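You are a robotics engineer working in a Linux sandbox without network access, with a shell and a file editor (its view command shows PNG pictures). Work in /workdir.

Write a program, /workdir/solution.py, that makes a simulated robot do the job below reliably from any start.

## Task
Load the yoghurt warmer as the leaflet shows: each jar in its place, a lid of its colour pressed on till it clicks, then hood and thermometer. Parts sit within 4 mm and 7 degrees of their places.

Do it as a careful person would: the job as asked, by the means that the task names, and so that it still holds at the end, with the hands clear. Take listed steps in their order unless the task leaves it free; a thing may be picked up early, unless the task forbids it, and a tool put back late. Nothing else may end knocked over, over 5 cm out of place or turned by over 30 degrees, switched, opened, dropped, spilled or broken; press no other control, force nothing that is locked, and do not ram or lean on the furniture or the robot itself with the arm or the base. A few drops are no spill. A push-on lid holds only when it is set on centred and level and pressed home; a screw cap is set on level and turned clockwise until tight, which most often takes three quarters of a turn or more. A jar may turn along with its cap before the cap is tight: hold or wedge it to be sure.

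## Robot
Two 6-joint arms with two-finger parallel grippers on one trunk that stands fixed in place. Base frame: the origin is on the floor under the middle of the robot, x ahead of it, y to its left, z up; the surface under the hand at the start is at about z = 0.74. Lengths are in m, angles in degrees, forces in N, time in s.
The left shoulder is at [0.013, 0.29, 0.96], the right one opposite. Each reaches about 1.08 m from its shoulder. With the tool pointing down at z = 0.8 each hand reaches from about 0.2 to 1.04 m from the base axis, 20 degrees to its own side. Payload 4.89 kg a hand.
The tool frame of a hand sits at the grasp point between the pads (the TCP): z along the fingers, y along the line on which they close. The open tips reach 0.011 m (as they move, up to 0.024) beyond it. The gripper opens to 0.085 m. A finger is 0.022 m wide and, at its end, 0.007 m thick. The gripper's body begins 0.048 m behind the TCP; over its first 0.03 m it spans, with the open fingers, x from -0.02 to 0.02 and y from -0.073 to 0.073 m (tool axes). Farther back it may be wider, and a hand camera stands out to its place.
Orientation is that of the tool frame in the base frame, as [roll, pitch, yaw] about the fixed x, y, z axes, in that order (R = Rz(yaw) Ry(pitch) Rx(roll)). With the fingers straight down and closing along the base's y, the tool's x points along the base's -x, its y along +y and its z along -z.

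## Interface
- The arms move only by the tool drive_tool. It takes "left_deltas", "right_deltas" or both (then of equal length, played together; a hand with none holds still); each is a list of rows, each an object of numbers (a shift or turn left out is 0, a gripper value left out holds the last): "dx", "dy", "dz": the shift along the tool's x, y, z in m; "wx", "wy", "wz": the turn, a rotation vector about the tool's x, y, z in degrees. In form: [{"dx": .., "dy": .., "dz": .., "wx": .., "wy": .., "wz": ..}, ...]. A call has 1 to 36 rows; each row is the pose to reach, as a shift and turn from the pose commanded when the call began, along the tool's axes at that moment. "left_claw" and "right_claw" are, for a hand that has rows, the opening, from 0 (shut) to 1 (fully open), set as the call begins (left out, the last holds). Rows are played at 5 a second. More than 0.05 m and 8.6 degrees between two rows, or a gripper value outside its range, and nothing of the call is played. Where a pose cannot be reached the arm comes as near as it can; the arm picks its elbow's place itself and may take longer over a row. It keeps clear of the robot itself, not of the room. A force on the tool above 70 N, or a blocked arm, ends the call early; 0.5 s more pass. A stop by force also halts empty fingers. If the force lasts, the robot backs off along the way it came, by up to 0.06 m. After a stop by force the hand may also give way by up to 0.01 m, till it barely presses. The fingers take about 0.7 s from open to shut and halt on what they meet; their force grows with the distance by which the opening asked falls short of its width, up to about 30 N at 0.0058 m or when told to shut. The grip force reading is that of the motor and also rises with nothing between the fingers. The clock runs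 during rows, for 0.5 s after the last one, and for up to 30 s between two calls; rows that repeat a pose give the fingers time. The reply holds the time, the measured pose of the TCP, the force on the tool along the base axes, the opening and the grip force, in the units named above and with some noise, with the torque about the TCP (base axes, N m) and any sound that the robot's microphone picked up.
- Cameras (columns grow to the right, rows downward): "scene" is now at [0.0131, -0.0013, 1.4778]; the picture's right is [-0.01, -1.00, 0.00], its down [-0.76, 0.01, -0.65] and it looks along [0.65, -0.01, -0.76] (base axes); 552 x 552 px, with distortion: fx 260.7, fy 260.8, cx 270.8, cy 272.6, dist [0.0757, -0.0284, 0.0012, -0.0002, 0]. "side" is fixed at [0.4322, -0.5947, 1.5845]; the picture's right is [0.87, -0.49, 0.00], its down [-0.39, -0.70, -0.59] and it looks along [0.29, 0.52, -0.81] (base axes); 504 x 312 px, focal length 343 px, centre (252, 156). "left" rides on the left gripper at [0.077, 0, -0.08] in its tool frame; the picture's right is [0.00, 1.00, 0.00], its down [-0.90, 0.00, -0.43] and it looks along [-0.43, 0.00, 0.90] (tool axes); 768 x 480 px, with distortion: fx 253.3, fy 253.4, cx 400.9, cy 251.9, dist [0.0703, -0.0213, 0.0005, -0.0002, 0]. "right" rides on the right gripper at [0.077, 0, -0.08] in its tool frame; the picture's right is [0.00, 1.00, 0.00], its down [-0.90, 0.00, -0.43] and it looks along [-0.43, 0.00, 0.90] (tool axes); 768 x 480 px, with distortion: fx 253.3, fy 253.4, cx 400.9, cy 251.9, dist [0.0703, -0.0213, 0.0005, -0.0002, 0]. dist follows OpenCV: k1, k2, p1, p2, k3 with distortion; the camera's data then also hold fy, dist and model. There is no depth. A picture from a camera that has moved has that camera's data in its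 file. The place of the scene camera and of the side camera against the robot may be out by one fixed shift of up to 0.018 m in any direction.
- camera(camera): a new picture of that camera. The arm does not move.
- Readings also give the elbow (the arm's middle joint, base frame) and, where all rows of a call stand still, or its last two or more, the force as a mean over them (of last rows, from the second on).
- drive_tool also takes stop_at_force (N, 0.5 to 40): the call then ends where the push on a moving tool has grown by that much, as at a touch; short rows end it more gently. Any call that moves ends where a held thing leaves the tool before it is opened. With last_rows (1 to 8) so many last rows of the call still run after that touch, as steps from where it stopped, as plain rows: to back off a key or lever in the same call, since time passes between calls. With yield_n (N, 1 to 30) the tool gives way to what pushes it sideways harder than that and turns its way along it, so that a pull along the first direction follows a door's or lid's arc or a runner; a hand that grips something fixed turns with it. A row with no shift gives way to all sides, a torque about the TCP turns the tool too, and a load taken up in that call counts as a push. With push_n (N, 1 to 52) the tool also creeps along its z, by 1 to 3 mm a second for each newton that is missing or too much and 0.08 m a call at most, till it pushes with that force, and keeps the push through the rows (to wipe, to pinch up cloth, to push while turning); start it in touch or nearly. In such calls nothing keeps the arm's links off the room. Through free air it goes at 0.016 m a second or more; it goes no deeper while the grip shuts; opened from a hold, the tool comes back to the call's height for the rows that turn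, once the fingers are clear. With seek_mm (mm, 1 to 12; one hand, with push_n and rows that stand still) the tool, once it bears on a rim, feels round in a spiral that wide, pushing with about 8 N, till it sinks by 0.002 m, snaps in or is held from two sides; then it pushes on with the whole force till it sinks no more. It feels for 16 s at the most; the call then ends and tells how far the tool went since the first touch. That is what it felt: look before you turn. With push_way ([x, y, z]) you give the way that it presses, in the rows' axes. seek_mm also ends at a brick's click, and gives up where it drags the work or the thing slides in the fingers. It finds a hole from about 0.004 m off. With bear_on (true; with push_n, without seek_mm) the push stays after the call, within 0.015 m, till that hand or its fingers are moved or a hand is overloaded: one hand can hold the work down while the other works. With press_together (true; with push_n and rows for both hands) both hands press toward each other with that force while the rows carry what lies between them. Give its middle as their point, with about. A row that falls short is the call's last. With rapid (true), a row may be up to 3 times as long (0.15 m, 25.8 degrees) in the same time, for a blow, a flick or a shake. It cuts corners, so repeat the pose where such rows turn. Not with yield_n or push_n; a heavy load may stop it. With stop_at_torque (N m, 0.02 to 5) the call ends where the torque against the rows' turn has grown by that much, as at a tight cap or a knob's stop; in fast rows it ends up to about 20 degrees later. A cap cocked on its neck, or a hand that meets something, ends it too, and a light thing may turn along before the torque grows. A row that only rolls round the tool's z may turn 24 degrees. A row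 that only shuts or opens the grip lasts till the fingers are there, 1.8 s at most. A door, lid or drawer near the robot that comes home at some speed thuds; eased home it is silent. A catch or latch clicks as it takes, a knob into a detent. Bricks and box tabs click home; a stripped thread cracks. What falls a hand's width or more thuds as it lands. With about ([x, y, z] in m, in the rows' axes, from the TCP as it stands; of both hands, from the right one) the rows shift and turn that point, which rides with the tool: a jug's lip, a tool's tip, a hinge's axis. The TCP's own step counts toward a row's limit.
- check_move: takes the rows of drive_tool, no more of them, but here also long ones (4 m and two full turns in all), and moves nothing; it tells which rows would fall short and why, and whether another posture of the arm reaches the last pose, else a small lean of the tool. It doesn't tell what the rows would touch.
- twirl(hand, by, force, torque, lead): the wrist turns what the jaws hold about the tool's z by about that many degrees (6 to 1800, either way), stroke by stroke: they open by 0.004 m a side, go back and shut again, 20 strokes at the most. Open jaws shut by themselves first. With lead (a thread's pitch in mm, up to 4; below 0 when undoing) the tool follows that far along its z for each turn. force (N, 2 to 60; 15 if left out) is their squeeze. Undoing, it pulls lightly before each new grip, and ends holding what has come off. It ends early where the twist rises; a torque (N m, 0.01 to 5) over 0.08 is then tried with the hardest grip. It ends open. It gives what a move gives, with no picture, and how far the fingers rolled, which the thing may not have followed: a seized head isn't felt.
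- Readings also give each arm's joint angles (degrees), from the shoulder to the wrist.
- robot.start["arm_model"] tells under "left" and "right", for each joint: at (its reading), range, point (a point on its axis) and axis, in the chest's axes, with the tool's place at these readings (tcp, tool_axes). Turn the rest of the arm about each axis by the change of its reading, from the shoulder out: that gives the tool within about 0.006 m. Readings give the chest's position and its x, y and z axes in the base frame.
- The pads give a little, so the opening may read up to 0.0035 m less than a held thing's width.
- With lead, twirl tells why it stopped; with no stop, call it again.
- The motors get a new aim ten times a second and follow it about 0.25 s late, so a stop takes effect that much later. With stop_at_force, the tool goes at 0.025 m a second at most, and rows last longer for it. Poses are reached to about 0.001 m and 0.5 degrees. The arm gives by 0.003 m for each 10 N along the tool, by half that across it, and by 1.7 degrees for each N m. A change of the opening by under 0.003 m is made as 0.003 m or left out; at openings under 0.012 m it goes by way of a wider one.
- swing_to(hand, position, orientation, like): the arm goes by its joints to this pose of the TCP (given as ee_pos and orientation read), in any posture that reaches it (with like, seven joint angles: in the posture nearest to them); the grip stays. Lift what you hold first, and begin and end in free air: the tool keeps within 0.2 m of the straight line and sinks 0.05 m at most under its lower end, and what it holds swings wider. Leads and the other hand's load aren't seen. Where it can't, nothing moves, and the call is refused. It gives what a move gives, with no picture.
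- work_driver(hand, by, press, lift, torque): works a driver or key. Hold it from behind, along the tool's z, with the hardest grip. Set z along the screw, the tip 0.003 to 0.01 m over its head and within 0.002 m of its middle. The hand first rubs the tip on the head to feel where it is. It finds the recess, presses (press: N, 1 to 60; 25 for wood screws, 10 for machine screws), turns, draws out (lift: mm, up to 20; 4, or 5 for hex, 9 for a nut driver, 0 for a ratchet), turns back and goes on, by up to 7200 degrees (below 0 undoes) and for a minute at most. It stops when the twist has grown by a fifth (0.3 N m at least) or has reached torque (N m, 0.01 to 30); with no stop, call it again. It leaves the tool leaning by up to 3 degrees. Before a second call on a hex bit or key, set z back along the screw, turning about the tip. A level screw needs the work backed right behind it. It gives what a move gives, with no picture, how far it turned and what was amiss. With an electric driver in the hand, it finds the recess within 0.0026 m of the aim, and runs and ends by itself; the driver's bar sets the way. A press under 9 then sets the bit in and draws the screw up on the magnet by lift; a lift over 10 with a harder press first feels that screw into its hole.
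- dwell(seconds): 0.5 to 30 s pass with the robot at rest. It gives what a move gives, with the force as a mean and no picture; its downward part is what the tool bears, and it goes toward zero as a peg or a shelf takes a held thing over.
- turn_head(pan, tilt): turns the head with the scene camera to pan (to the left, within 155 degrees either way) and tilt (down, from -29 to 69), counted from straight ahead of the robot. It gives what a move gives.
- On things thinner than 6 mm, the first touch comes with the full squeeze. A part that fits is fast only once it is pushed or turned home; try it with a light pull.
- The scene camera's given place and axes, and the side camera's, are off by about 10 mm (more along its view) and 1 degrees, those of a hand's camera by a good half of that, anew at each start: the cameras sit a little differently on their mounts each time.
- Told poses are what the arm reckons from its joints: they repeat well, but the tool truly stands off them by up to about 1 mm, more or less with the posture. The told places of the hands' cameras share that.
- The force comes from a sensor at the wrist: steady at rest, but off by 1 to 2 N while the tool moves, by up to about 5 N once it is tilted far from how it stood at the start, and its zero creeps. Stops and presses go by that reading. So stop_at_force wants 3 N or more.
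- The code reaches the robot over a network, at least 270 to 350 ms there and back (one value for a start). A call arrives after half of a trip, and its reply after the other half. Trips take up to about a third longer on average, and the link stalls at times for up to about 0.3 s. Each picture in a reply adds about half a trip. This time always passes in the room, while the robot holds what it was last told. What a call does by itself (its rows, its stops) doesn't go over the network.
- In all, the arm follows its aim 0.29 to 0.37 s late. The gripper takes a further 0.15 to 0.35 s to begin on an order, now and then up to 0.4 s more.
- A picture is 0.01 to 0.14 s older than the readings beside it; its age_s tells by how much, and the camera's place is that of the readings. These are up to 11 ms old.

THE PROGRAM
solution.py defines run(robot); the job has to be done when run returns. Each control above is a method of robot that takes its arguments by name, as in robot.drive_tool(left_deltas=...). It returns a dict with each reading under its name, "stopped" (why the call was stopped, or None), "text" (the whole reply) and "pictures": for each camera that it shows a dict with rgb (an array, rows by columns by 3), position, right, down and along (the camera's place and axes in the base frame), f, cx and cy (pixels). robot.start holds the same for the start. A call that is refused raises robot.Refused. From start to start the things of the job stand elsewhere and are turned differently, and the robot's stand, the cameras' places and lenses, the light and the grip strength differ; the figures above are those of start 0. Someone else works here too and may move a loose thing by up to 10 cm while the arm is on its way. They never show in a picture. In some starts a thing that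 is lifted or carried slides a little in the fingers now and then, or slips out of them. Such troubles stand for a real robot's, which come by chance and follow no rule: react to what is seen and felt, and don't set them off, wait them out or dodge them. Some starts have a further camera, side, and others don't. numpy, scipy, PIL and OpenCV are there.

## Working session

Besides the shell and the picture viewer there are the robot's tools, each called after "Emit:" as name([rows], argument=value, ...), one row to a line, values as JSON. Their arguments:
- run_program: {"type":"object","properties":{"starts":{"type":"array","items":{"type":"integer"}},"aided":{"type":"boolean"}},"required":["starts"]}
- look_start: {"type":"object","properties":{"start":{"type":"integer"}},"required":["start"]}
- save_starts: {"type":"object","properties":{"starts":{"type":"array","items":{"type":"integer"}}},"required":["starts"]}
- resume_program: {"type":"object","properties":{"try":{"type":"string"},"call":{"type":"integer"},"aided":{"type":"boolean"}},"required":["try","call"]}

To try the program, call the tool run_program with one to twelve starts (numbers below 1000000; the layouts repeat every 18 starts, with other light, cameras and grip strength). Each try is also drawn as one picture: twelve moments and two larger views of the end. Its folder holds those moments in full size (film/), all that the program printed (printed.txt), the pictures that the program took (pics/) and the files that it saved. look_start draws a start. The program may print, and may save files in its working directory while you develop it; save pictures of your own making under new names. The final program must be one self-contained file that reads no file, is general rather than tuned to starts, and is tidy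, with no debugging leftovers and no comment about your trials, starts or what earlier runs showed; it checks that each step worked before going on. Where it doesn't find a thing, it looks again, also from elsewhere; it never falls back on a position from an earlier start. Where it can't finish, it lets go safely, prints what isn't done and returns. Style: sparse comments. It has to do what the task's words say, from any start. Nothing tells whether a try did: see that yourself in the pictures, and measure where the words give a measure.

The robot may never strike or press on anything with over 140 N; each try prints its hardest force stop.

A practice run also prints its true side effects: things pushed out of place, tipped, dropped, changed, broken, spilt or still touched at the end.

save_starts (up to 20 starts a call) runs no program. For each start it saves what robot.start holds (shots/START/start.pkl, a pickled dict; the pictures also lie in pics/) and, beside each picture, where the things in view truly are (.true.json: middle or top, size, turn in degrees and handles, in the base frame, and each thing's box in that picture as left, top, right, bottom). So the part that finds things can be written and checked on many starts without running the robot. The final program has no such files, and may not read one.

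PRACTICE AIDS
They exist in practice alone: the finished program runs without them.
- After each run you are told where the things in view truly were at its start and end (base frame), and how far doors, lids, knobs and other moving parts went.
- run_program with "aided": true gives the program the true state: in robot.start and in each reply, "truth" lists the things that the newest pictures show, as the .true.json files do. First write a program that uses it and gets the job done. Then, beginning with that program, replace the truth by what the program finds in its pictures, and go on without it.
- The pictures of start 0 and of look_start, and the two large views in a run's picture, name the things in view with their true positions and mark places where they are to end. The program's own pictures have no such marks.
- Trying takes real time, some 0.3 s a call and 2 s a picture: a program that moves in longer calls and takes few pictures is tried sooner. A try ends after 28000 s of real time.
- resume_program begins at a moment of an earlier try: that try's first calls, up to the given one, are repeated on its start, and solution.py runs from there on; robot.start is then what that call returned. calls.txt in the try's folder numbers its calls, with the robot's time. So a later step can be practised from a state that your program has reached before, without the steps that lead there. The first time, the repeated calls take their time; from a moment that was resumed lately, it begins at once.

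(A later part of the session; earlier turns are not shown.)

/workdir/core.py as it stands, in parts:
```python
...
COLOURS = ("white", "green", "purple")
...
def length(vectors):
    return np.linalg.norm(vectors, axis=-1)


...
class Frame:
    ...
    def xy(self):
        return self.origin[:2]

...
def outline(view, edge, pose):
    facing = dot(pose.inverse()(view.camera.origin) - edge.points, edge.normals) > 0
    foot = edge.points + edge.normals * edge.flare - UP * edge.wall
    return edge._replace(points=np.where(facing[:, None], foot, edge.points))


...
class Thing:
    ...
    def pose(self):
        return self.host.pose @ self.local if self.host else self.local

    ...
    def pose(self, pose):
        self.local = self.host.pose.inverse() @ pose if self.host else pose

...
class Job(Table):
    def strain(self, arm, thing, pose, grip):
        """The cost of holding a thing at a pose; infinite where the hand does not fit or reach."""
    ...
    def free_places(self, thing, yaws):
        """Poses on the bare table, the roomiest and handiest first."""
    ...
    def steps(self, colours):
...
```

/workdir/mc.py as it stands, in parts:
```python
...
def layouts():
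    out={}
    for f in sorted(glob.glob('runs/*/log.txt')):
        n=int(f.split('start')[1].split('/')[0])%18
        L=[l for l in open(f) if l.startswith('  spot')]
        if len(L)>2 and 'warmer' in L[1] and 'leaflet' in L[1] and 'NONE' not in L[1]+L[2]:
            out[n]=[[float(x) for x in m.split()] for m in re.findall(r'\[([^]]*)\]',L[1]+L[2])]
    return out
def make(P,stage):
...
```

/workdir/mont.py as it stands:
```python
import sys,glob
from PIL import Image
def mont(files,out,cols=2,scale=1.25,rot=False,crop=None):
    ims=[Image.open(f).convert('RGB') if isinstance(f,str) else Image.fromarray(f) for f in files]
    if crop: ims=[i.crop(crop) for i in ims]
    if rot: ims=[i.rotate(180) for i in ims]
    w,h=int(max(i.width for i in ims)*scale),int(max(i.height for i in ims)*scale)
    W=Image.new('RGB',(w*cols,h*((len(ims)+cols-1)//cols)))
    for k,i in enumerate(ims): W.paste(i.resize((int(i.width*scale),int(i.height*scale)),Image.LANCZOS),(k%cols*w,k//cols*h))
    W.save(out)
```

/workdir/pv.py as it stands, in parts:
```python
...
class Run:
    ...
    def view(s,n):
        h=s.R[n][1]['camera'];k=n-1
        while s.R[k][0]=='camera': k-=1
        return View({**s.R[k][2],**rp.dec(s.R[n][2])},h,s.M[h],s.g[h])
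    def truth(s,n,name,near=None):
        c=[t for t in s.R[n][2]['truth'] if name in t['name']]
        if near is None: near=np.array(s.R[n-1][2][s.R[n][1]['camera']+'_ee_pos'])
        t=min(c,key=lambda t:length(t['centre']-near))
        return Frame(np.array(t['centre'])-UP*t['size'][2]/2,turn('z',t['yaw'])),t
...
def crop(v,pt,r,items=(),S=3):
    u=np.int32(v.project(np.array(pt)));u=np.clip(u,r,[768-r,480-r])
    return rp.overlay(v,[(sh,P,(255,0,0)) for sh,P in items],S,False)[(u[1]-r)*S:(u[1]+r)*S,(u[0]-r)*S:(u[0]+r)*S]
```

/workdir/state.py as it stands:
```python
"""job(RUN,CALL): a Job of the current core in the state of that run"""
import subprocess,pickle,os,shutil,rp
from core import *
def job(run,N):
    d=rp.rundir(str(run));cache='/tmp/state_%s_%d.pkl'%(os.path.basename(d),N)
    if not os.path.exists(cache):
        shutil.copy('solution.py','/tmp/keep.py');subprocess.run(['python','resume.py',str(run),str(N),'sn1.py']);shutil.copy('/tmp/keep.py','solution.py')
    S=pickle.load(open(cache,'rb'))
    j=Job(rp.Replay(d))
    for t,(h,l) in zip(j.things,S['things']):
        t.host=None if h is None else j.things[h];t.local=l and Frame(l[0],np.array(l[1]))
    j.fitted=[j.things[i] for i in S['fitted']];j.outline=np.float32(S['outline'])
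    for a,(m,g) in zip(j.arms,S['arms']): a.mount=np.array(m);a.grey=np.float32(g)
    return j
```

```bash
cd /workdir && export OMP_NUM_THREADS=1; cat > t41.py <<'E'
from mc import *
L=layouts();j,tasks=make(L[12],0);t=j.rack
import state
k=state.job('035_start12',100);t.pose=k.rack.pose;j=k;t=j.rack;tasks=next(j.steps(COLOURS*2))
print(t.pose.axes)
P=j.free_places(t,[t.pose.yaw]);print(len(P),[p.xy.round(2).tolist() for p in P[:10]])
print(sum(j.strain(a,t,t.pose,g)<np.inf for a in j.arms for g in t.kind.grips))
print(j.outline[:,0]*1e3)
E
python t41.py; grep "examine 0.00" runs/035_start16/log.txt | sed -n '1,5p;21,25p' | cut -c1-90; grep -n -B12 -m1 "no white lid" runs/035_start16/log.txt | grep pic; cat > t42.py <<'E'
from pv import *
r=Run('035_start16');p=np.array([.765,.134,.798]);ns=[n for n in r.pics if 958<n<1045];ims=[]
for n in ns:
    v=r.view(n)
    if length(v.camera.xy-p[:2])<.13: ims.append(crop(v,p,75,S=2));print(n,end=' ')
print(r.truth(ns[10],'lid',p)[1])
mont(ims[:10],'v/a.png',cols=5,scale=1,rot=True)
E
python t42.py
```

```text
Setback: the rack slipped out of the fingers.
state after call 100
[[-0.1 -1.  -0. ]
 [ 1.  -0.1  0.2]
 [-0.2  0.   1. ]]
0 []
247
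[[1066.8 -174.4]
 [ 980.4  245.6]
 [ 862.8  507.2]
 [ 675.6  536. ]
 [ 639.6  368. ]
 [ 625.2  219.2]
 [ 613.2  -11.2]
 [ 687.6 -229.6]
 [ 870.  -244. ]]
  examine 0.00 None white lid at [ 570. -240.  748.]
  examine 0.00 None white lid at [ 555. -200.  778.]
  examine 0.00 None white lid at [565.  -5. 758.]
  examine 0.00 None white lid at [545. -20. 808.]
  examine 0.00 None white lid at [695. 170. 788.]
  examine 0.00 None white lid at [590. 615. 858.]
  examine 0.00 None white lid at [735. 115. 848.]
  examine 0.00 None white lid at [700.  90. 788.]
  examine 0.00 None white lid at [695. 210. 788.]
  examine 0.00 None white lid at [ 565. -245.  748.]
985 1005 1011 1013 1015 1021 1023 1025 1027 1033 {'name': 'jar lid', 'centre': [0.765, 0.134, 0.798], 'size': [0.054, 0.054, 0.013], 'yaw': -62.0, 'tilt': 84, 'foot_top_z': [0.764, 0.833]}
```

View /workdir/v/a.png

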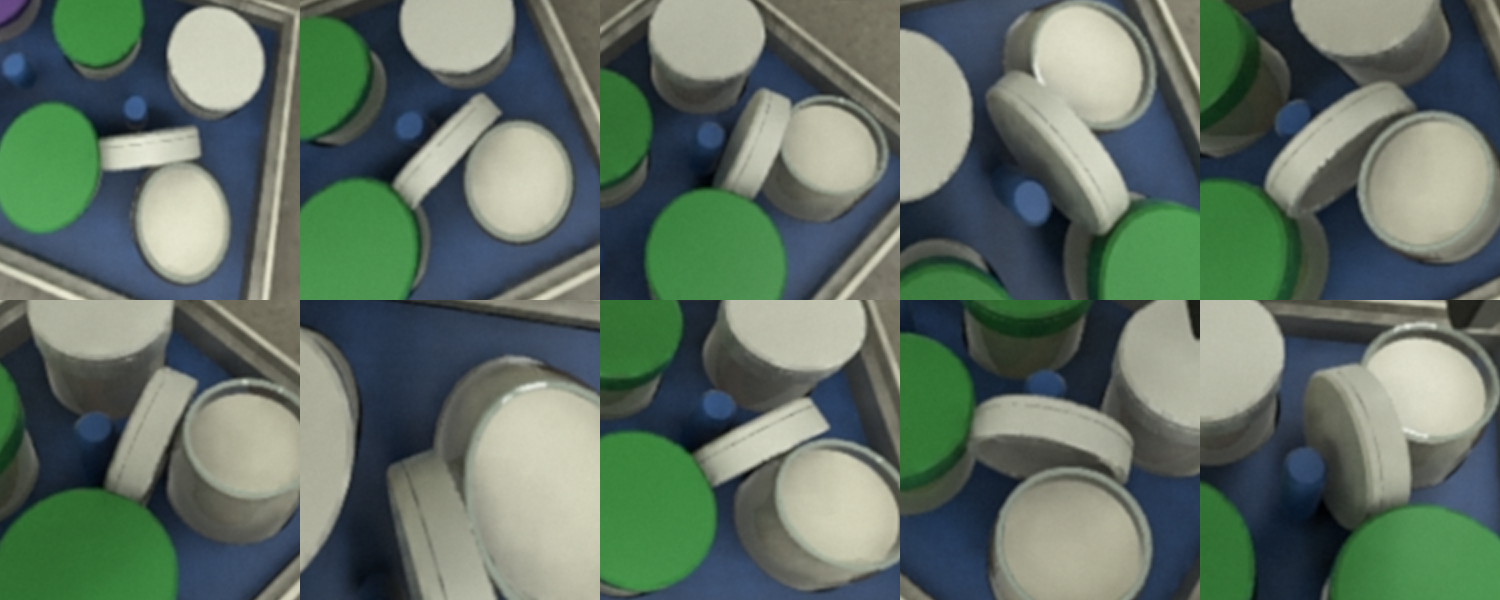

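```bash
cd /workdir && ls && wc -l s1_vision.py s2_arm.py s3_job.py && cat build.sh
```

```text
ba.py
base.py
build.sh
cal1.npy
cams.py
core.py
dev.py
devsol.py
ds.py
dump.py
dump.txt
e1.py
e2.py
e3.py
e4.py
e5.py
ed.py
ev.sh
fv.py
inj.sh
inject.py
lay.py
lg.sh
m2.py
m3.py
margins.py
mc.py
meas.py
mont.py
off.py
old
pics
pv.py
reach.py
resume.py
rp.py
runs
s1_vision.py
s2_arm.py
s3_job.py
seg.sh
shots
slips.py
sn1.py
sn2.py
sn3.py
sn4.py
sn4a.py
sn5.py
sn6.py
sn7.py
sn7a.py
sn8.py
solution.py
st.py
start0
state.py
t1.py
t10.py
t11.py
t12.py
t13.py
t14.py
t15.py
t16.py
t17.py
t18.py
t19.py
t2.py
t20.py
t21.py
t22.py
t23.py
t24.py
t25.py
t26.py
t27.py
t28.py
t29.py
t3.py
t30.py
t31.py
t32.py
t33.py
t34.py
t35.py
t36.py
t37.py
t38.py
t39.py
t4.py
t40.py
t41.py
t42.py
t5.py
t6.py
t7.py
t8.py
t9.py
tum.py
v
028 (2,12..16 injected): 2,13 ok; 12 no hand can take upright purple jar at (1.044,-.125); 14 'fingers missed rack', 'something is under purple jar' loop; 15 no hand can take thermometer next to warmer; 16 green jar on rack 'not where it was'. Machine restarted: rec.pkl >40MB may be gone
029_start36, 030_start37: lying-jar datasets (ds.cases); added stem grips, lathe(); mc.py STAGE N GAP = plan Monte Carlo
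added taper model, more ALL_ROUND eyes, self.blocked
031: clean build unaided 42-47
031: 6/6 ok. setbacks: 42 'left arm has no clear way', 43 lid slip, 46 'purple jar does not go in', 47 two jar slips
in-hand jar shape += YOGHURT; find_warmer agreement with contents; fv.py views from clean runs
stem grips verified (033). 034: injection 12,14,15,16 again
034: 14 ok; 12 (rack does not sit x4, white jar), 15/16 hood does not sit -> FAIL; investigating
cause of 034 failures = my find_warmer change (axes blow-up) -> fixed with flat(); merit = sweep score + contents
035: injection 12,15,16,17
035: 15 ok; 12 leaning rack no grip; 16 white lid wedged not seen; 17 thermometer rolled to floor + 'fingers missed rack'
  602 s1_vision.py
  330 s2_arm.py
  682 s3_job.py
 1614 total
#!/bin/bash
cd /workdir; cat s1_vision.py s2_arm.py s3_job.py > core.py
if [ "$1" = final ]; then cp core.py solution.py; else (cat core.py; sed "s/MAXMISHAPS/${1:-3}/" dev.py) > solution.py; cp solution.py devsol.py; fi
OMP_NUM_THREADS=1 python -c "import solution"
```

```bash
cd /workdir && cat s3_job.py | head -420
```

```text
# ---------------------------------------------------------------- the table

AREA = (0.75, 0.08), (0.44, 0.7)  # middle and half size of what the arms can reach
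SURVEY_HEIGHT = 1.06
SURVEY_STOPS = {  # x, y, yaw, tilt
    "left": [(0.5, 0.5, 0, 0), (0.7, 0.5, 30, 0), (0.88, 0.45, -20, 10),
             (0.86, 0.2, 20, 10), (0.7, 0.17, -30, 0), (0.5, 0.17, 0, 0)],
    "right": [(0.5, -0.33, 0, 0), (0.7, -0.35, -30, 0), (0.88, -0.33, 20, 10),
              (0.84, -0.1, 0, 10), (0.68, -0.06, 30, 0), (0.5, -0.06, 0, 0)],
}
ALL_ROUND = [(0, 0, 0.2), (0, -0.11, 0.17), (-0.11, 0, 0.17), (0, 0.11, 0.17), (0.09, 0, 0.17),
             (-0.09, -0.1, 0.17), (-0.09, 0.1, 0.17), (-0.05, 0, 0.17), (-0.17, 0, 0.17),
             (-0.16, -0.08, 0.17), (-0.16, 0.08, 0.17)]


class Stuck(Exception):
    """The job cannot be carried on."""


class Table:
    """Knows where the things are, and moves the arms among them."""

    def __init__(self, robot):
        self.arms = [Arm(robot, side) for side in ("right", "left")]
        self.leaflet, self.warmer, self.block, self.rack, self.hood, self.thermometer = map(
            Thing, (LEAFLET_KIND, WARMER_KIND, BLOCK_KIND, RACK_KIND, HOOD_KIND, THERMOMETER_KIND))
        self.lids = [Thing(LID_KINDS[c]) for c in COLOURS * 2]
        self.jars = [Thing(JAR_KINDS[c]) for c in COLOURS * 2]
        self.things = [self.leaflet, self.warmer, self.block, self.rack, self.hood,
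                       *self.lids, *self.jars, self.thermometer]
        self.outline, self.strains, self.fitted = None, {}, []
        self.wanted, self.doubtful, self.blocked = None, set(), []
        self.shifts = cycle((0, 0.04, -0.04))

    def standing(self, but=None):
        return [t for t in self.things if t.local and t is not but and t.host not in self.arms]

    def gap(self, points, but=None, limit=0.1):
        """The least distance from these points to any standing thing."""
        low, high = points.min(axis=0) - limit, points.max(axis=0) + limit
        for thing in self.standing(but):
            corners = thing.pose(thing.points)
            if (corners.min(axis=0) < high).all() and (corners.max(axis=0) > low).all():
                limit = min(limit, thing.distance(points).min())
        return limit

    def room(self, arm, tool, points, but=None):
        wrist = arm.wrist(tool)[3]
        return min(self.gap(points, but, 0.025), self.gap(wrist, but, 0.085) - 0.06,
                   wrist[:, 2].min() - TABLE - 0.06)

    def headroom(self, points):
        """How far these points have to rise to pass over all but the leaflet."""
        tops = [t.pose(t.points)[:, 2].max() for t in self.standing(self.leaflet)]
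        return max(max(tops + [TABLE + KNOB_TOP]) + 0.02 - points[:, 2].min(), 0)

    def hover(self, arm, tool):
        """The tool pose drawn up in the plane of the pads until hand and load are clear."""
        way = UP - tool.axes[:, 1] * tool.axes[2, 1]
        return tool.shifted(way / way[2] * self.headroom(arm.body(tool)))

    def travel(self, arm, goal):
        for other in self.arms:
            if other is not arm and goal is not arm.home:
                self.park(other)
        routes = []
        for lift, back in sorted(product((0, 0.04, 0.1, 0.18), (0, 0.05, 0.12, 0.2)), key=sum):
            vias = [p.shifted([-back, 0, lift]) for p in (arm.aim, goal)] if lift or back else []
            stops = [arm.aim, *vias, goal]
            poses = [p for leg in zip(stops, stops[1:]) for p in arm.path(*leg, 0.02)]
            rooms = [self.room(arm, p, arm.body(p)) for p in [arm.aim] + poses]
            if all(arm.wrist(p)[1] < 0.812 for p in poses):
                routes.append((min(rooms), stops[1:]))
                if min(rooms) > min(0.014, rooms[0], rooms[-1]) - 2 * MM:
                    break
        room, stops = max(routes, key=FIRST, default=(0, []))
        if room <= 0:
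            raise Mishap(f"the {arm.side} arm has no clear way")
        for stop in stops:
            arm.move(stop, 0.025 if arm.held else 0.045)

    def park(self, arm):
        if not arm.parked:
            self.travel(arm, arm.home)

    def look(self, arms, eye, target):
        """A view of the target from that place, or None where no hand can take it."""
        options = []
        for arm, yaw, tilt in product(arms, range(0, 360, 20), (0, 15, 30)):
            axes = hand_axes(yaw, tilt)
            tool = Frame(eye - axes @ CAMERA, axes)
            x, y, _ = unit(target - eye) @ axes
            if -0.5 < x < 0.1 and abs(y) < 0.5 and arm.effort(tool) < np.inf:
                options.append((arm.effort(tool), arm, tool))
        for _, arm, tool in sorted(options, key=FIRST):
            if self.room(arm, tool, arm.body(tool)) > 0.012:
                self.travel(arm, tool)
                return arm.view()
        return None

    def candidates(self, swept, thing, count=1):
        """The best poses of a sweep at places that no other thing takes up."""
        scores, places, yaws = swept
        middle = thing.points.mean(axis=0)[0] * 2 * (thing is self.thermometer)
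        ahead = places + middle * np.c_[np.cos(np.radians(yaws)), np.sin(np.radians(yaws)), 0 * yaws]
        keep = np.flatnonzero(scores > thing.kind.least)
        for other, points in product(self.standing(thing), (places, ahead)):
            keep = keep[other.distance(points[keep] - UP * thing.kind.rest) > 0.012]
        if not len(keep):
            return []
        found = peaks((scores[keep], places[keep], yaws[keep]), count, 0.06)
        return [pose for score, pose in found if score > 0]

    def examine_thermometer(self, pose, arms):
        """Its exact pose from close views in the plane of the dial, or None if it is not there."""
        kind = THERMOMETER_KIND
        views = [self.look(arms, pose([0.01, y, 0.17]), pose([0.025, 0, 0])) for y in (-0.04, 0.04)]
        views = [view for view in views if view]
        if not views:
            return None
        yaws, height = pose.yaw + np.arange(-20, 21, 1.0), pose.origin[2] - TABLE
        score, pose = peaks(sweep(views, kind.coarse, pose.xy, 0.03, yaws, height, MM))[0]
        found = fit(views, kind.shape, pose, reaches=(3, 2, 1.6))
        return found.pose if score > 0.55 and found.support > 0.4 else None

    def examine(self, thing, place):
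        """The (score, pose) of a part that lies any way up near a place; no pose if it doesn't."""
        kind, arm = thing.kind, min(self.arms, key=lambda arm: length(arm.shoulder - place))
        looks = (self.look([arm], place + eye, place) for eye in ALL_ROUND)
        views = list(islice(filter(None, looks), 5))
        if len(views) < 3:
            return 0, None
        turns = leanings(26, 13, range(0, 180, 9)) if kind.wide else leanings(180, 20)
        score, pose = tumble(views, kind.creases, place, turns)
        former = thing.pose or pose
        if not kind.wide:
            pose = squared(pose, thing.middle, kind.rest_lean, former)
        elif pose.axes[:, 0] @ former.axes[:, 0] < 0:
            pose = pose @ Frame([0, 0, 0], turn("z", 180))
        height = pose(thing.points)[:, 2].min() - TABLE
        taken = self.gap(pose([thing.middle]) + UP * 5 * MM, thing) == 0
        if score < 0.42 or height < -8 * MM or taken:
            return 0, None
        return score, pose.shifted(-UP * height) if height < 3 * MM else pose

    def hints(self, views, thing):
        """Places where a part may have fallen, the likeliest first."""
        kind = thing.kind
        if kind.hue:
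            alike = [t for t in self.standing(thing) if t.kind in (kind, LID_KINDS.get(kind.hue))]
            views = [view.without([self.leaflet, *alike]) for view in views]
            swept = blotches(views, kind.hue, *AREA, np.ptp(kind.creases[0].points[:, 1]))
        else:
            levels = (([view.without(self.standing(thing)) for view in views], AREA, 0),
                      (views, (self.warmer.pose.xy, 0.07), WARMER_LEDGE + HOOD_TOP))
            looks = (DIAL_FACE, [0], 2 * DIAL_HALF), (kind.coarse, kind.yaws, kind.rest)
            sweeps = [sweep(some, shape, *area, yaws, base + height, 2.4 * MM)
                      for (some, area, base), (shape, yaws, height) in product(levels, looks)]
            swept = map(np.concatenate, zip(*sweeps))
        return [pose.origin for _, pose in peaks(swept, 12, 0.05)
                if self.gap(pose([UP * 8 * MM]), thing) > 0]

    def rummage(self, views, thing):
        """Looks closely for a part that may have fallen."""
        places = ([thing.pose(thing.middle)] if thing.pose else []) + self.hints(views, thing)
        findings = [(0, thing.pose)]
        for place in places[:5]:
            if findings[-1][0] < 0.55:
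                findings.append(self.examine(thing, place))
        thing.pose = max(findings, key=FIRST)[1]

    def spot(self, views, things, slack=0):
        sweeps = {}
        for thing in things:
            thing.pose = None
        for thing in things:
            kind = thing.kind
            if kind not in sweeps:
                sweeps[kind] = sweep(views, kind.coarse or kind.shape, *AREA, kind.yaws, kind.rest,
                                     (2.4 + slack) * MM, slack)
            if thing is self.thermometer:
                poses = (self.examine_thermometer(pose, self.arms)
                         for pose in self.candidates(sweeps[kind], thing, 5))
            else:
                poses = self.candidates(sweeps[kind], thing)
            thing.pose = next(filter(None, poses), None)

    def tour(self):
        """Views of the whole table from above for each arm, from other places each time."""
        views, shift = {}, next(self.shifts)
        for arm in self.arms:
            replies = []
            for x, y, yaw, tilt in SURVEY_STOPS[arm.side]:
                self.travel(arm, Frame([x - abs(shift), y + shift, SURVEY_HEIGHT],
                                       hand_axes(yaw, tilt)))
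                if arm.opening < 0.08:
                    arm.jaws(FULL_OPENING)
                replies.append(arm.picture())
            if arm.grey is None:
                arm.grey = np.median([table_grey(r["pictures"][arm.side]) for r in replies], axis=0)
            views[arm] = [arm.view(reply) for reply in replies]
        return views

    def calibrate(self, views, things, reach):
        marks = [(t.kind.coarse, t.kind.shape, t.pose) for t in things if t.pose]
        for arm in self.arms:
            arm.mount = calibrate(views[arm], marks, arm.mount, reach)

    def first_survey(self):
        """Finds everything and calibrates the cameras; returns the leaflet's colours."""
        for arm in self.arms:
            arm.move(Frame([*arm.aim.xy, SURVEY_HEIGHT], arm.aim.axes))
        views = self.tour()
        wide = sum(views.values(), [])
        vivid = [lid for lid in self.lids if lid.kind is not LID_KINDS["white"]]
        self.spot(wide, [self.leaflet] + vivid, slack=1)
        places = [lid.pose.xy for lid in vivid if lid.pose]
        if not places or not self.leaflet.pose:
            raise Mishap("the lids or the leaflet are not in sight")
        for arm in self.arms:
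            base = arm.shoulder[:2]
            out = min(places, key=lambda xy: length(xy - [0.5, 0])) - base
            x, y = base + unit(out) * min(length(out), 0.8)
            x = min(x, self.leaflet.pose.origin[0] - 0.16)
            for yaw, height in ((-75, 0.12), (0, 0.14), (75, 0.12)):
                self.travel(arm, Frame([x, y, TABLE + height], hand_axes(yaw - 30 * arm.sign)))
                views[arm].append(arm.view())
        self.calibrate(views, vivid, 0.025)
        self.spot(wide, self.things[:-1])
        self.calibrate(views, self.lids + self.jars, 0.008)
        self.spot(wide, [self.thermometer])
        if not self.warmer.pose or not self.leaflet.pose:
            raise Mishap("the warmer or the leaflet is not in sight")
        self.warmer.pose = face_panel(wide, self.warmer.pose)
        colours = read_plan(wide, self.leaflet.pose)
        if not colours:
            raise Mishap("the leaflet is unreadable")
        self.outline = cv2.convexHull(np.float32([t.pose.xy for t in self.standing()]))
        return colours

    def survey(self):
        """Finds all loose things anew."""
        views = sum(self.tour().values(), [])
        self.find_warmer(views, 0.2)
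        loose = [thing for thing in self.things[2:] if not thing.host]
        self.spot(views, loose)
        self.blocked.clear()
        self.doubtful.add(self.wanted)
        for thing in loose:
            if thing.kind in self.doubtful:
                self.rummage(views, thing)

    def refit(self, views, thing):
        found = fit(views, thing.kind.shape, thing.pose, (2, 2, 0, 0, 0, 1), (3, 2, 1.6))
        good = found.support > 0.4 and found.seen > (0.1 if thing.kind.wide else 0.4)
        if good:
            thing.pose = found.pose
        return good

    def find_warmer(self, views, reach=0.13):
        """Updates the warmer and the rack in it; tells whether it stood where it was expected."""
        closed = self.hood.host is self.warmer
        mark, shape, swing = (self.hood, KNOB, 0) if closed else (self.warmer, WARMER, 39)
        contents = [thing for thing in self.standing() if thing.host and not closed]
        bare = [view.without(t for t in contents if t is not self.rack) for view in views]
        old = mark.pose

        def merit(guess):
            score, pose = guess
            return score + sum(fit(views, t.kind.shape, pose @ old.inverse() @ t.pose,
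                                   TIGHT, (2,)).support ** 2 for t in contents)

        scores, places, yaws = sweep(bare, shape, old.xy, reach,
                                     old.yaw + np.arange(-swing, swing + 1, 1.5),
                                     old.origin[2] - TABLE)
        unmoved = length(places - old.origin) < 0.005
        scores[unmoved] *= 1.15
        guesses = peaks((scores, places, yaws), 6, 3 * MM) + [(scores[unmoved].max(), old)]
        found = fit(bare, shape, max(guesses, key=merit)[1], (2, 2, 0, 0, 0, swing / 30))
        if found.support < 0.3:
            return False
        pose = found.pose @ old.inverse() @ self.warmer.pose
        self.warmer.pose = flat(pose.xy, 0, pose.yaw)
        if self.rack in self.fitted and not closed:
            self.refit(bare, self.rack)
        return length(found.pose.xy - old.xy) < 0.008


# ---------------------------------------------------------------- the job

Plan = namedtuple("Plan", "cost arm thing grip start goal", defaults=[None] * 5)
NO_PLAN = Plan(np.inf)
Task = namedtuple("Task", "kind host seat depth")
STEM_DOWN = turn("y", 90)
NUDGES = [(0, 0, 0), (0, 1, 0), (0, -1, 0), (1, 0, 0), (-1, 0, 0), (0, 0, 1), (0, 0, -1),
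          (1, 1, 0), (-1, -1, 0), (1, -1, 0), (-1, 1, 0)]


class Job(Table):
    def strain(self, arm, thing, pose, grip):
        """The cost of holding a thing at a pose; infinite where the hand does not fit or reach."""
        tool = pose @ grip.tool
        key = arm, thing, *np.rint(tool(np.eye(3)) / MM).ravel()
        if key not in self.strains:
            cost = arm.effort(tool)
            if cost < np.inf:
                lift = max(self.headroom(pose(thing.points)), 0.05)
                cost = max(cost, arm.effort(tool.shifted(UP * lift)))
            if cost < np.inf:
                hand = tool(hand_points(grip.width + 6 * MM))
                room = self.room(arm, tool, hand, thing)
                cost += 0.012 / room if room > MM and hand[:, 2].min() > TABLE else np.inf
            self.strains[key] = cost + 0.3 * (grip.depth < 8 * MM)
        return self.strains[key]

    def plan(self, thing, start, goals, steepest=90):
        """The easiest way to carry a thing to one of the goals in a single grip."""
        best = NO_PLAN
        picks = [(self.strain(arm, thing, start, grip) + 0.5 * arm.parked, arm, grip)
                 for arm in self.arms for grip in thing.kind.grips
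                 if (goals[0] @ grip.tool).axes[2, 2] < -np.cos(np.radians(steepest))]
        for cost, arm, grip in sorted(picks, key=FIRST):
            if cost >= best.cost:
                break
            for goal in goals:
                twist = 3 - np.sum(start.axes * goal.axes)
                total = cost + self.strain(arm, thing, goal, grip) + twist / 8
                if total < best.cost:
                    best = Plan(total, arm, thing, grip, start, goal)
        return best

    def free_places(self, thing, yaws):
        """Poses on the bare table, the roomiest and handiest first."""
        places = []
        for x, y, yaw in lattice(np.arange(0.45, 1.0, 0.03), np.arange(-0.4, 0.6, 0.03), yaws):
            if cv2.pointPolygonTest(self.outline, (x, y), True) > -0.01:
                pose = flat((x, y), thing.kind.rest, yaw)
                gap = self.gap(pose(thing.points), thing, 0.07)
                far = max(length(pose.xy - arm.shoulder[:2]) for arm in self.arms)
                cost = 4 * max(far - 0.82, 0) + length(pose.xy - thing.pose.xy) - 6 * gap
                if gap > 0.012 and all(length(pose.xy - xy) > 0.15 for xy in self.blocked):
                    places.append((cost, pose))
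        return [pose for _, pose in sorted(places, key=FIRST)]

    def stances(self, thing, place):
        """The poses in which a part can be put down there: right way up, and on its side."""
        if not thing.kind.on_side:
            return [place], []
        upright = [place.spun(t) for t in range(0, 360, 15)]
        return upright, [pose @ thing.kind.on_side for pose in upright[::3]]

    def plan_relay(self, thing, goals):
        """The first leg of a way by a place on the table, with the cost of all legs."""
        best, kind = NO_PLAN, thing.kind
        yaws = range(90, 271, 45) if thing is self.thermometer else [thing.pose.yaw]
        on_end = thing.upset and (thing.pose @ thing.kind.solids[0].frame).lean < 1
        starts = [thing.pose.spun(t) for t in range(0, 360, 30 if on_end else 360)]
        for i, place in enumerate(self.free_places(thing, yaws)[:160:2]):
            if i >= 4 and best.cost < np.inf:
                break
            upright, sides = self.stances(thing, place)
            last = self.plan(thing, place, goals, kind.steepest).cost
            ways = [(upright, last)] + [([side], self.plan(thing, side, upright).cost + last)
                                        for side in sides if thing.upset]
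            for (stops, onward), start in product(ways, starts):
                first = self.plan(thing, start, stops) if onward < best.cost else NO_PLAN
                if first.cost + onward < best.cost:
                    best = first._replace(cost=first.cost + onward)
        return best

    def rise(self, arm):
        arm.move(self.hover(arm, arm.aim), 0.012)

    def close_up(self, arm, thing, grip):
        """The exact pose of a part that lies level, or None if it is not there."""
        kind = thing.kind
        if thing is self.thermometer:
            return self.examine_thermometer(thing.pose, [arm])
        self.travel(arm, self.hover(arm, thing.pose @ grip.tool))
        found = locate(arm.view(), kind.shape, thing.pose, 0.012, FREE if kind.wide else SLIDE,
                       4 * kind.wide, (kind.coarse or []) + kind.shape)
        return found.pose if found.support > 0.45 else None

    def pick(self, arm, thing, grip):
        if arm.opening < 0.08:
            arm.jaws(FULL_OPENING)
        pose = None if thing.upset else self.close_up(arm, thing, grip)
        if not pose and (thing.astray or thing.kind in self.doubtful):
            _, pose = self.examine(thing, thing.pose(thing.middle))
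            if pose and self.strain(arm, thing, pose, grip) == np.inf:
                pose = None
        if not pose:
            thing.move_to(None, thing.pose)
            raise Mishap(f"the {thing.kind.name} is not where it was")
        thing.move_to(None, pose)
        self.grasp(arm, thing, pose, grip)

    def grasp(self, arm, thing, pose, grip, slack=3 * MM):
        tool = pose @ grip.tool
        room = self.room(arm, tool, tool(hand_points(grip.width + 6 * MM)), thing)
        self.travel(arm, self.hover(arm, tool).shifted(UP * 0.005))
        arm.jaws(grip.width + np.clip(room + slack, 6 * MM, 24 * MM))
        if all(arm.lower(tool, force) > slack - MM for force in (5, 8)):
            raise Mishap(f"something is in the way of the {thing.kind.name}")
        arm.jaws(grip.width - 12 * MM)
        if abs(arm.opening + MM - grip.width) > slack:
            raise Mishap(f"the fingers missed the {thing.kind.name}")
        arm.held, arm.grip = thing, grip
        thing.move_to(arm, pose)
        thing.local = thing.local.shifted([0, -thing.local(grip.anchor)[1], 0])
        self.rise(arm)

    def fish_out(self, lid):
        """Pinches a wedged lid by its highest edge and lays it on the table, any way up."""
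        top, across = max(lid.pose(lid.points), key=UP.dot), lid.pose.axes[:, 1]
        hanging = (Frame(top + UP * 5 * MM, np.c_[-UP, across, np.cross(across, UP)])
                   @ Frame([LID_RADIUS, 0, -LID_TOP / 2]))
        picks = [(self.strain(arm, lid, hanging, grip), arm, grip)
```

```bash
cd /workdir && sed -n 420,700p s3_job.py
```

```text
        picks = [(self.strain(arm, lid, hanging, grip), arm, grip)
                 for arm, grip in product(self.arms, LID_PINCHES)]
        cost, arm, grip = min(picks, key=FIRST)
        if cost == np.inf:
            raise Mishap(f"no hand can take the {lid.kind.name}")
        self.grasp(arm, lid, hanging, grip, 9 * MM)
        self.free_hands()

    def measure_load(self, arm, view):
        """Follows the held thing if it has slid or swung between the fingers."""
        thing, kind = arm.held, arm.held.kind
        if thing is self.thermometer:
            return
        pose = view.tool @ thing.local
        pivot = Frame(pose(arm.grip.anchor), view.tool.axes)
        freedom = (2, 0.3, 4, 0, 4, 2) if kind.wide else (0.1, 0.1, 4, 0, 0, 0)
        fits = []
        for swing, slide in product((0, -5, 5) if kind.wide else (0,), (0, -3, 3, -6, 6, -9, 9, 12)):
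            guess = pivot @ Frame(UP * slide * MM, turn("y", swing)) @ pivot.inverse() @ pose
            fits.append(fit([view], kind.in_hand or kind.shape, guess, freedom, pivot=pivot))
            if fits[0].support > 0.8:
                break
        found = max(fits, key=lambda f: f.support + 0.1 * (f is fits[0]))
        if found.support < 0.45:
            return
        slide = pivot.inverse()(found.pose(arm.grip.anchor))[2]
        slid = thing.local.shifted(UP * slide)
        swung = view.tool.inverse() @ found.pose
        if length(swung(thing.points) - slid(thing.points)).max() > 4 * MM:
            thing.local = swung
        elif abs(slide) > 1.5 * MM:
            thing.local = slid

    def peer(self, arm, tool, ahead, aside, lift):
        """A view past the load, taken as far off a tool pose as asked or as there is room for."""
        left = tool.axes[:, 1] * [1, 1, 0]
        shift = np.cross(left, UP) * ahead + left * aside
        for share, extra in product((1, 0.7, 0.3), (0, 0.04)):
            moved = tool.shifted(shift * share + UP * (lift + extra))
            if arm.effort(moved) < np.inf and self.room(arm, moved, arm.body(moved)) > 0.012:
                tool = moved
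                break
        self.travel(arm, tool)
        view = arm.view()
        self.measure_load(arm, view)
        return view.without([arm.held])

    def sight(self, arm, host, seat):
        """Looks at the warmer, the host and the load just before the load goes in."""
        thing, steady = arm.held, False
        if thing.kind.wide:
            ahead = max(0.095 - thing.local(thing.points)[:, 0].max(), -0.03)
            outlooks = [[(ahead + more, aside, lift) for aside in (-0.11, 0.11)]
                        for more, lift in ((0, 0), (0.01, 0), (-0.02, 0), (0.05, 0.04))]
        else:
            outlooks = [[(0.04, 0, 0)], [(0.01, 0.05, 0)], [(-0.015, -0.055, 0)],
                        [(0.03, 0, 0.06)], [(-0.015, 0.055, 0)]]
        for outlook in outlooks:
            above = self.hover(arm, host.pose @ seat @ thing.local.inverse())
            views = [self.peer(arm, above, *offset) for offset in outlook]
            steady = self.find_warmer(views)
            if steady and (host not in self.jars or self.refit(views, host)):
                break
        if not steady:
            raise Mishap(f"the place for the {thing.kind.name} is not in sight")

    def settle(self, arm, goal, depth):
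        """Lowers the load into its seat, trying a little aside where it catches on the edge."""
        stride = (6 if arm.held is self.thermometer else 2) * MM
        for x, y, yaw in NUDGES:
            nudged = goal.spun(yaw).shifted(self.warmer.pose.axes @ [x, y, 0] * stride)
            tool = nudged @ arm.held.local.inverse()
            if x or y or yaw:
                arm.move(tool.shifted(UP * (depth + 6 * MM)), 4 * MM)
            for force in (5, 10):
                left = arm.feel(tool, force)
                if arm.clicked or -8 * MM < left < min(depth / 3, 8 * MM):
                    return True
                if not 0 < left < depth + 5 * MM:
                    return False
        return False

    def let_go(self, arm):
        thing = arm.release()
        arm.jaws(arm.grip.width + 6 * MM)
        return thing

    def insert(self, arm, task, seat):
        for _ in range(3):
            self.sight(arm, task.host, seat)
            goal = task.host.pose @ seat
            self.travel(arm, self.hover(arm, goal @ arm.held.local.inverse()))
            arm.clicked = False
            if self.settle(arm, goal, task.depth):
                self.let_go(arm).move_to(task.host, goal)
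            self.rise(arm)
            if not arm.held:
                return
        raise Mishap(f"the {task.kind.name} does not go into its place")

    def set_down(self, arm, place):
        thing = arm.held
        self.travel(arm, self.hover(arm, place @ thing.local.inverse()))
        self.measure_load(arm, arm.view())
        tool = place @ thing.local.inverse()
        self.travel(arm, self.hover(arm, tool))
        clearance = tool(hand_points(arm.grip.width))[:, 2].min() - TABLE
        left = arm.feel(tool, beyond=clearance if arm.grip.width > STEM_WIDTH else 0)
        # An early touch at a second place means that the load itself hangs lower.
        if left > 8 * MM and not self.blocked:
            self.blocked.append(place.xy)
            raise Mishap(f"something is under the {thing.kind.name}")
        if thing in self.lids and place.lean > 45 and arm.grip.width > LID_TOP:
            # Drawn along on its edge, a lid turns between the fingers and lies down top up.
            arm.press([arm.aim.shifted(-place.axes[:, 2] * min(i, 6) * 4 * MM)
                       for i in range(1, 9)], 15)
            place = place @ thing.kind.on_side.inverse()
        self.let_go(arm).pose = place
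        self.rise(arm)

    def press(self, arm, lid):
        """Presses a lid home with the fingertips until it clicks."""
        if not arm.clicked:
            arm.jaws(0.013)
            axes = arm.aim.axes
            toe = [0.011 * np.clip(-10 * axes[2, 0], -1, 1), 0, tip_reach(0.013)]
            tool = Frame(lid.pose(UP * LID_TOP) - axes @ toe, axes)
            arm.move(tool.shifted(UP * 0.01))
            if abs(arm.feel(tool)) < 4 * MM:
                for force in (28, 40, 52):
                    if not arm.clicked:
                        arm.press([arm.aim] * 8, force)
            arm.move(tool.shifted(UP * 0.033))
        if not arm.clicked:
            raise Mishap(f"the {lid.kind.name} did not click")

    def confirm(self, arm, thing, seat):
        """Checks from above that a fitted part sits in its place."""
        arm.jaws(FULL_OPENING)
        top = np.r_[thing.pose.xy, thing.pose(thing.points)[:, 2].max()]
        if arm.aim.lean < 25 and self.seated(arm.view(), thing, seat):
            return
        for shift in ([-0.04, 0, 0.15], [0, 0.04, 0.17], [0, -0.04, 0.17]):
            view = self.look([arm], top + shift, top)
            if view and self.seated(view, thing, seat):
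                return
        raise Mishap(f"the {thing.kind.name} does not sit in its place")

    def seated(self, view, thing, seat):
        if thing is self.thermometer:
            face = Frame(thing.pose([-DIAL_HALF, 0, 0]))
            found = fit([view], DIAL_FACE, face, SLIDE)
            return found.support > 0.4 and length(found.pose.xy - face.xy) < 4 * MM
        if thing.kind.wide:
            found = fit([view], thing.kind.shape, thing.host.pose @ seat, FREE, (5, 4, 2.5, 1.6))
            error = (thing.host.pose @ seat).inverse() @ found.pose
            if found.support < 0.5 or error.lean > 1.3 or abs(error.origin[2]) > 2.5 * MM:
                return False
        self.find_warmer([view])
        return self.refit([view], thing) and length(thing.local.origin - seat.origin) < 4 * MM

    def goals(self, task):
        turns = (0, 180) if task.kind in (RACK_KIND, HOOD_KIND) else range(0, 360, 15)
        return [(task.host.pose @ task.seat).spun(t) for t in turns]

    def advance(self, tasks):
        """Carries the handiest part to its seat, or else to where a hand can take it there."""
        self.strains.clear()
        pairs = [(thing, task) for thing, task in product(self.standing(), tasks)
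                 if thing.kind is task.kind and thing not in self.fitted]
        pairs = [(thing, task) for thing, task in pairs if thing.astray] or pairs
        self.wanted = (pairs[0][1] if pairs else tasks[0]).kind
        if not pairs:
            raise Mishap(f"no {self.wanted.name} is in sight")
        ways = [(self.plan(thing, thing.pose, self.goals(task), task.kind.steepest), task)
                for thing, task in pairs if not thing.upset] or [(NO_PLAN, tasks[0])]
        plan, task = min(ways, key=lambda way: way[0].cost - 20 * self.goals(way[1])[0].origin[0])
        if plan.cost > 9:
            for thing, some in dict(pairs).items():
                relay = self.plan_relay(thing, self.goals(some))
                if relay.cost < plan.cost:
                    plan, task = relay, None
        _, arm, thing, grip, start, goal = plan
        if not thing:
            if pairs[0][0] not in self.lids or not pairs[0][0].upset:
                raise Mishap(f"no hand can take the {self.wanted.name}")
            self.fish_out(pairs[0][0])
            return
        self.wanted, thing.pose = thing.kind, start
        self.pick(arm, thing, grip)
        if not task:
            self.set_down(arm, goal)
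            return
        seat = task.host.pose.inverse() @ goal
        self.insert(arm, task, seat)
        if thing in self.lids:
            self.press(arm, thing)
        else:
            self.confirm(arm, thing, seat)
        self.fitted.append(thing)
        tasks.remove(task)

    def free_hands(self):
        for arm in self.arms:
            if not arm.held and arm.opening < 0.075:
                arm.jaws(arm.opening + 8 * MM)
            self.rise(arm)
            if arm.held:
                poses = (pose for place in self.free_places(arm.held, range(0, 360, 45))[:400]
                         for pose in sum(self.stances(arm.held, place), []))
                pose = next((p for p in poses if self.strain(arm, arm.held, p, arm.grip) < 7), None)
                if not pose:
                    raise Mishap(f"there is no room to put the {arm.held.kind.name} down")
                self.set_down(arm, pose)

    def persist(self, step):
        """Takes a step; after a mishap it frees the hands, looks round and takes it again."""
        for attempt in range(6):
            try:
                if attempt and self.outline is not None:
                    self.free_hands()
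                    self.survey()
                return step()
            except Mishap as mishap:
                print(f"Setback: {mishap}.")
        raise Stuck

    def install(self, tasks):
        for _ in range(2 * len(tasks) + 8):
            self.persist(lambda: self.advance(tasks))
            if not tasks:
                return
        raise Stuck

    def steps(self, colours):
        yield [Task(RACK_KIND, self.warmer, Frame(UP * WARMER_FLOOR), WARMER_TOP - WARMER_FLOOR)]
        way = np.sign(self.rack.local.axes[0, 0])
        yield [Task(JAR_KINDS[colour], self.rack, Frame([way * x, way * y, 0]), RACK_PLATE)
               for (x, y), colour in zip(HOLES, colours)]
        yield [Task(lid.kind, jar, Frame(UP * LID_SEAT), JAR_TOP - LID_SEAT)
               for lid, jar in zip(self.lids, self.jars)]
        yield [Task(HOOD_KIND, self.warmer, Frame(UP * WARMER_LEDGE), WARMER_TOP - WARMER_LEDGE)]
        yield [Task(THERMOMETER_KIND, self.hood, Frame(UP * (KNOB_TOP + DIAL_HALF), STEM_DOWN),
                    STEM_END - DIAL_HALF)]

    def load_warmer(self):
        for tasks in self.steps(self.persist(self.first_survey)):
            self.install(tasks)

    def withdraw(self):
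        self.free_hands()
        for arm in self.arms:
            self.park(arm)


def run(robot):
    job = Job(robot)
    with suppress(Stuck):
        job.load_warmer()
    with suppress(Stuck):
        job.persist(job.withdraw)
    undone = [thing.kind.name for thing in job.things[3:] if thing not in job.fitted]
    print("Not fitted: " + ", ".join(undone) + "." if undone else "The warmer is loaded.")
```

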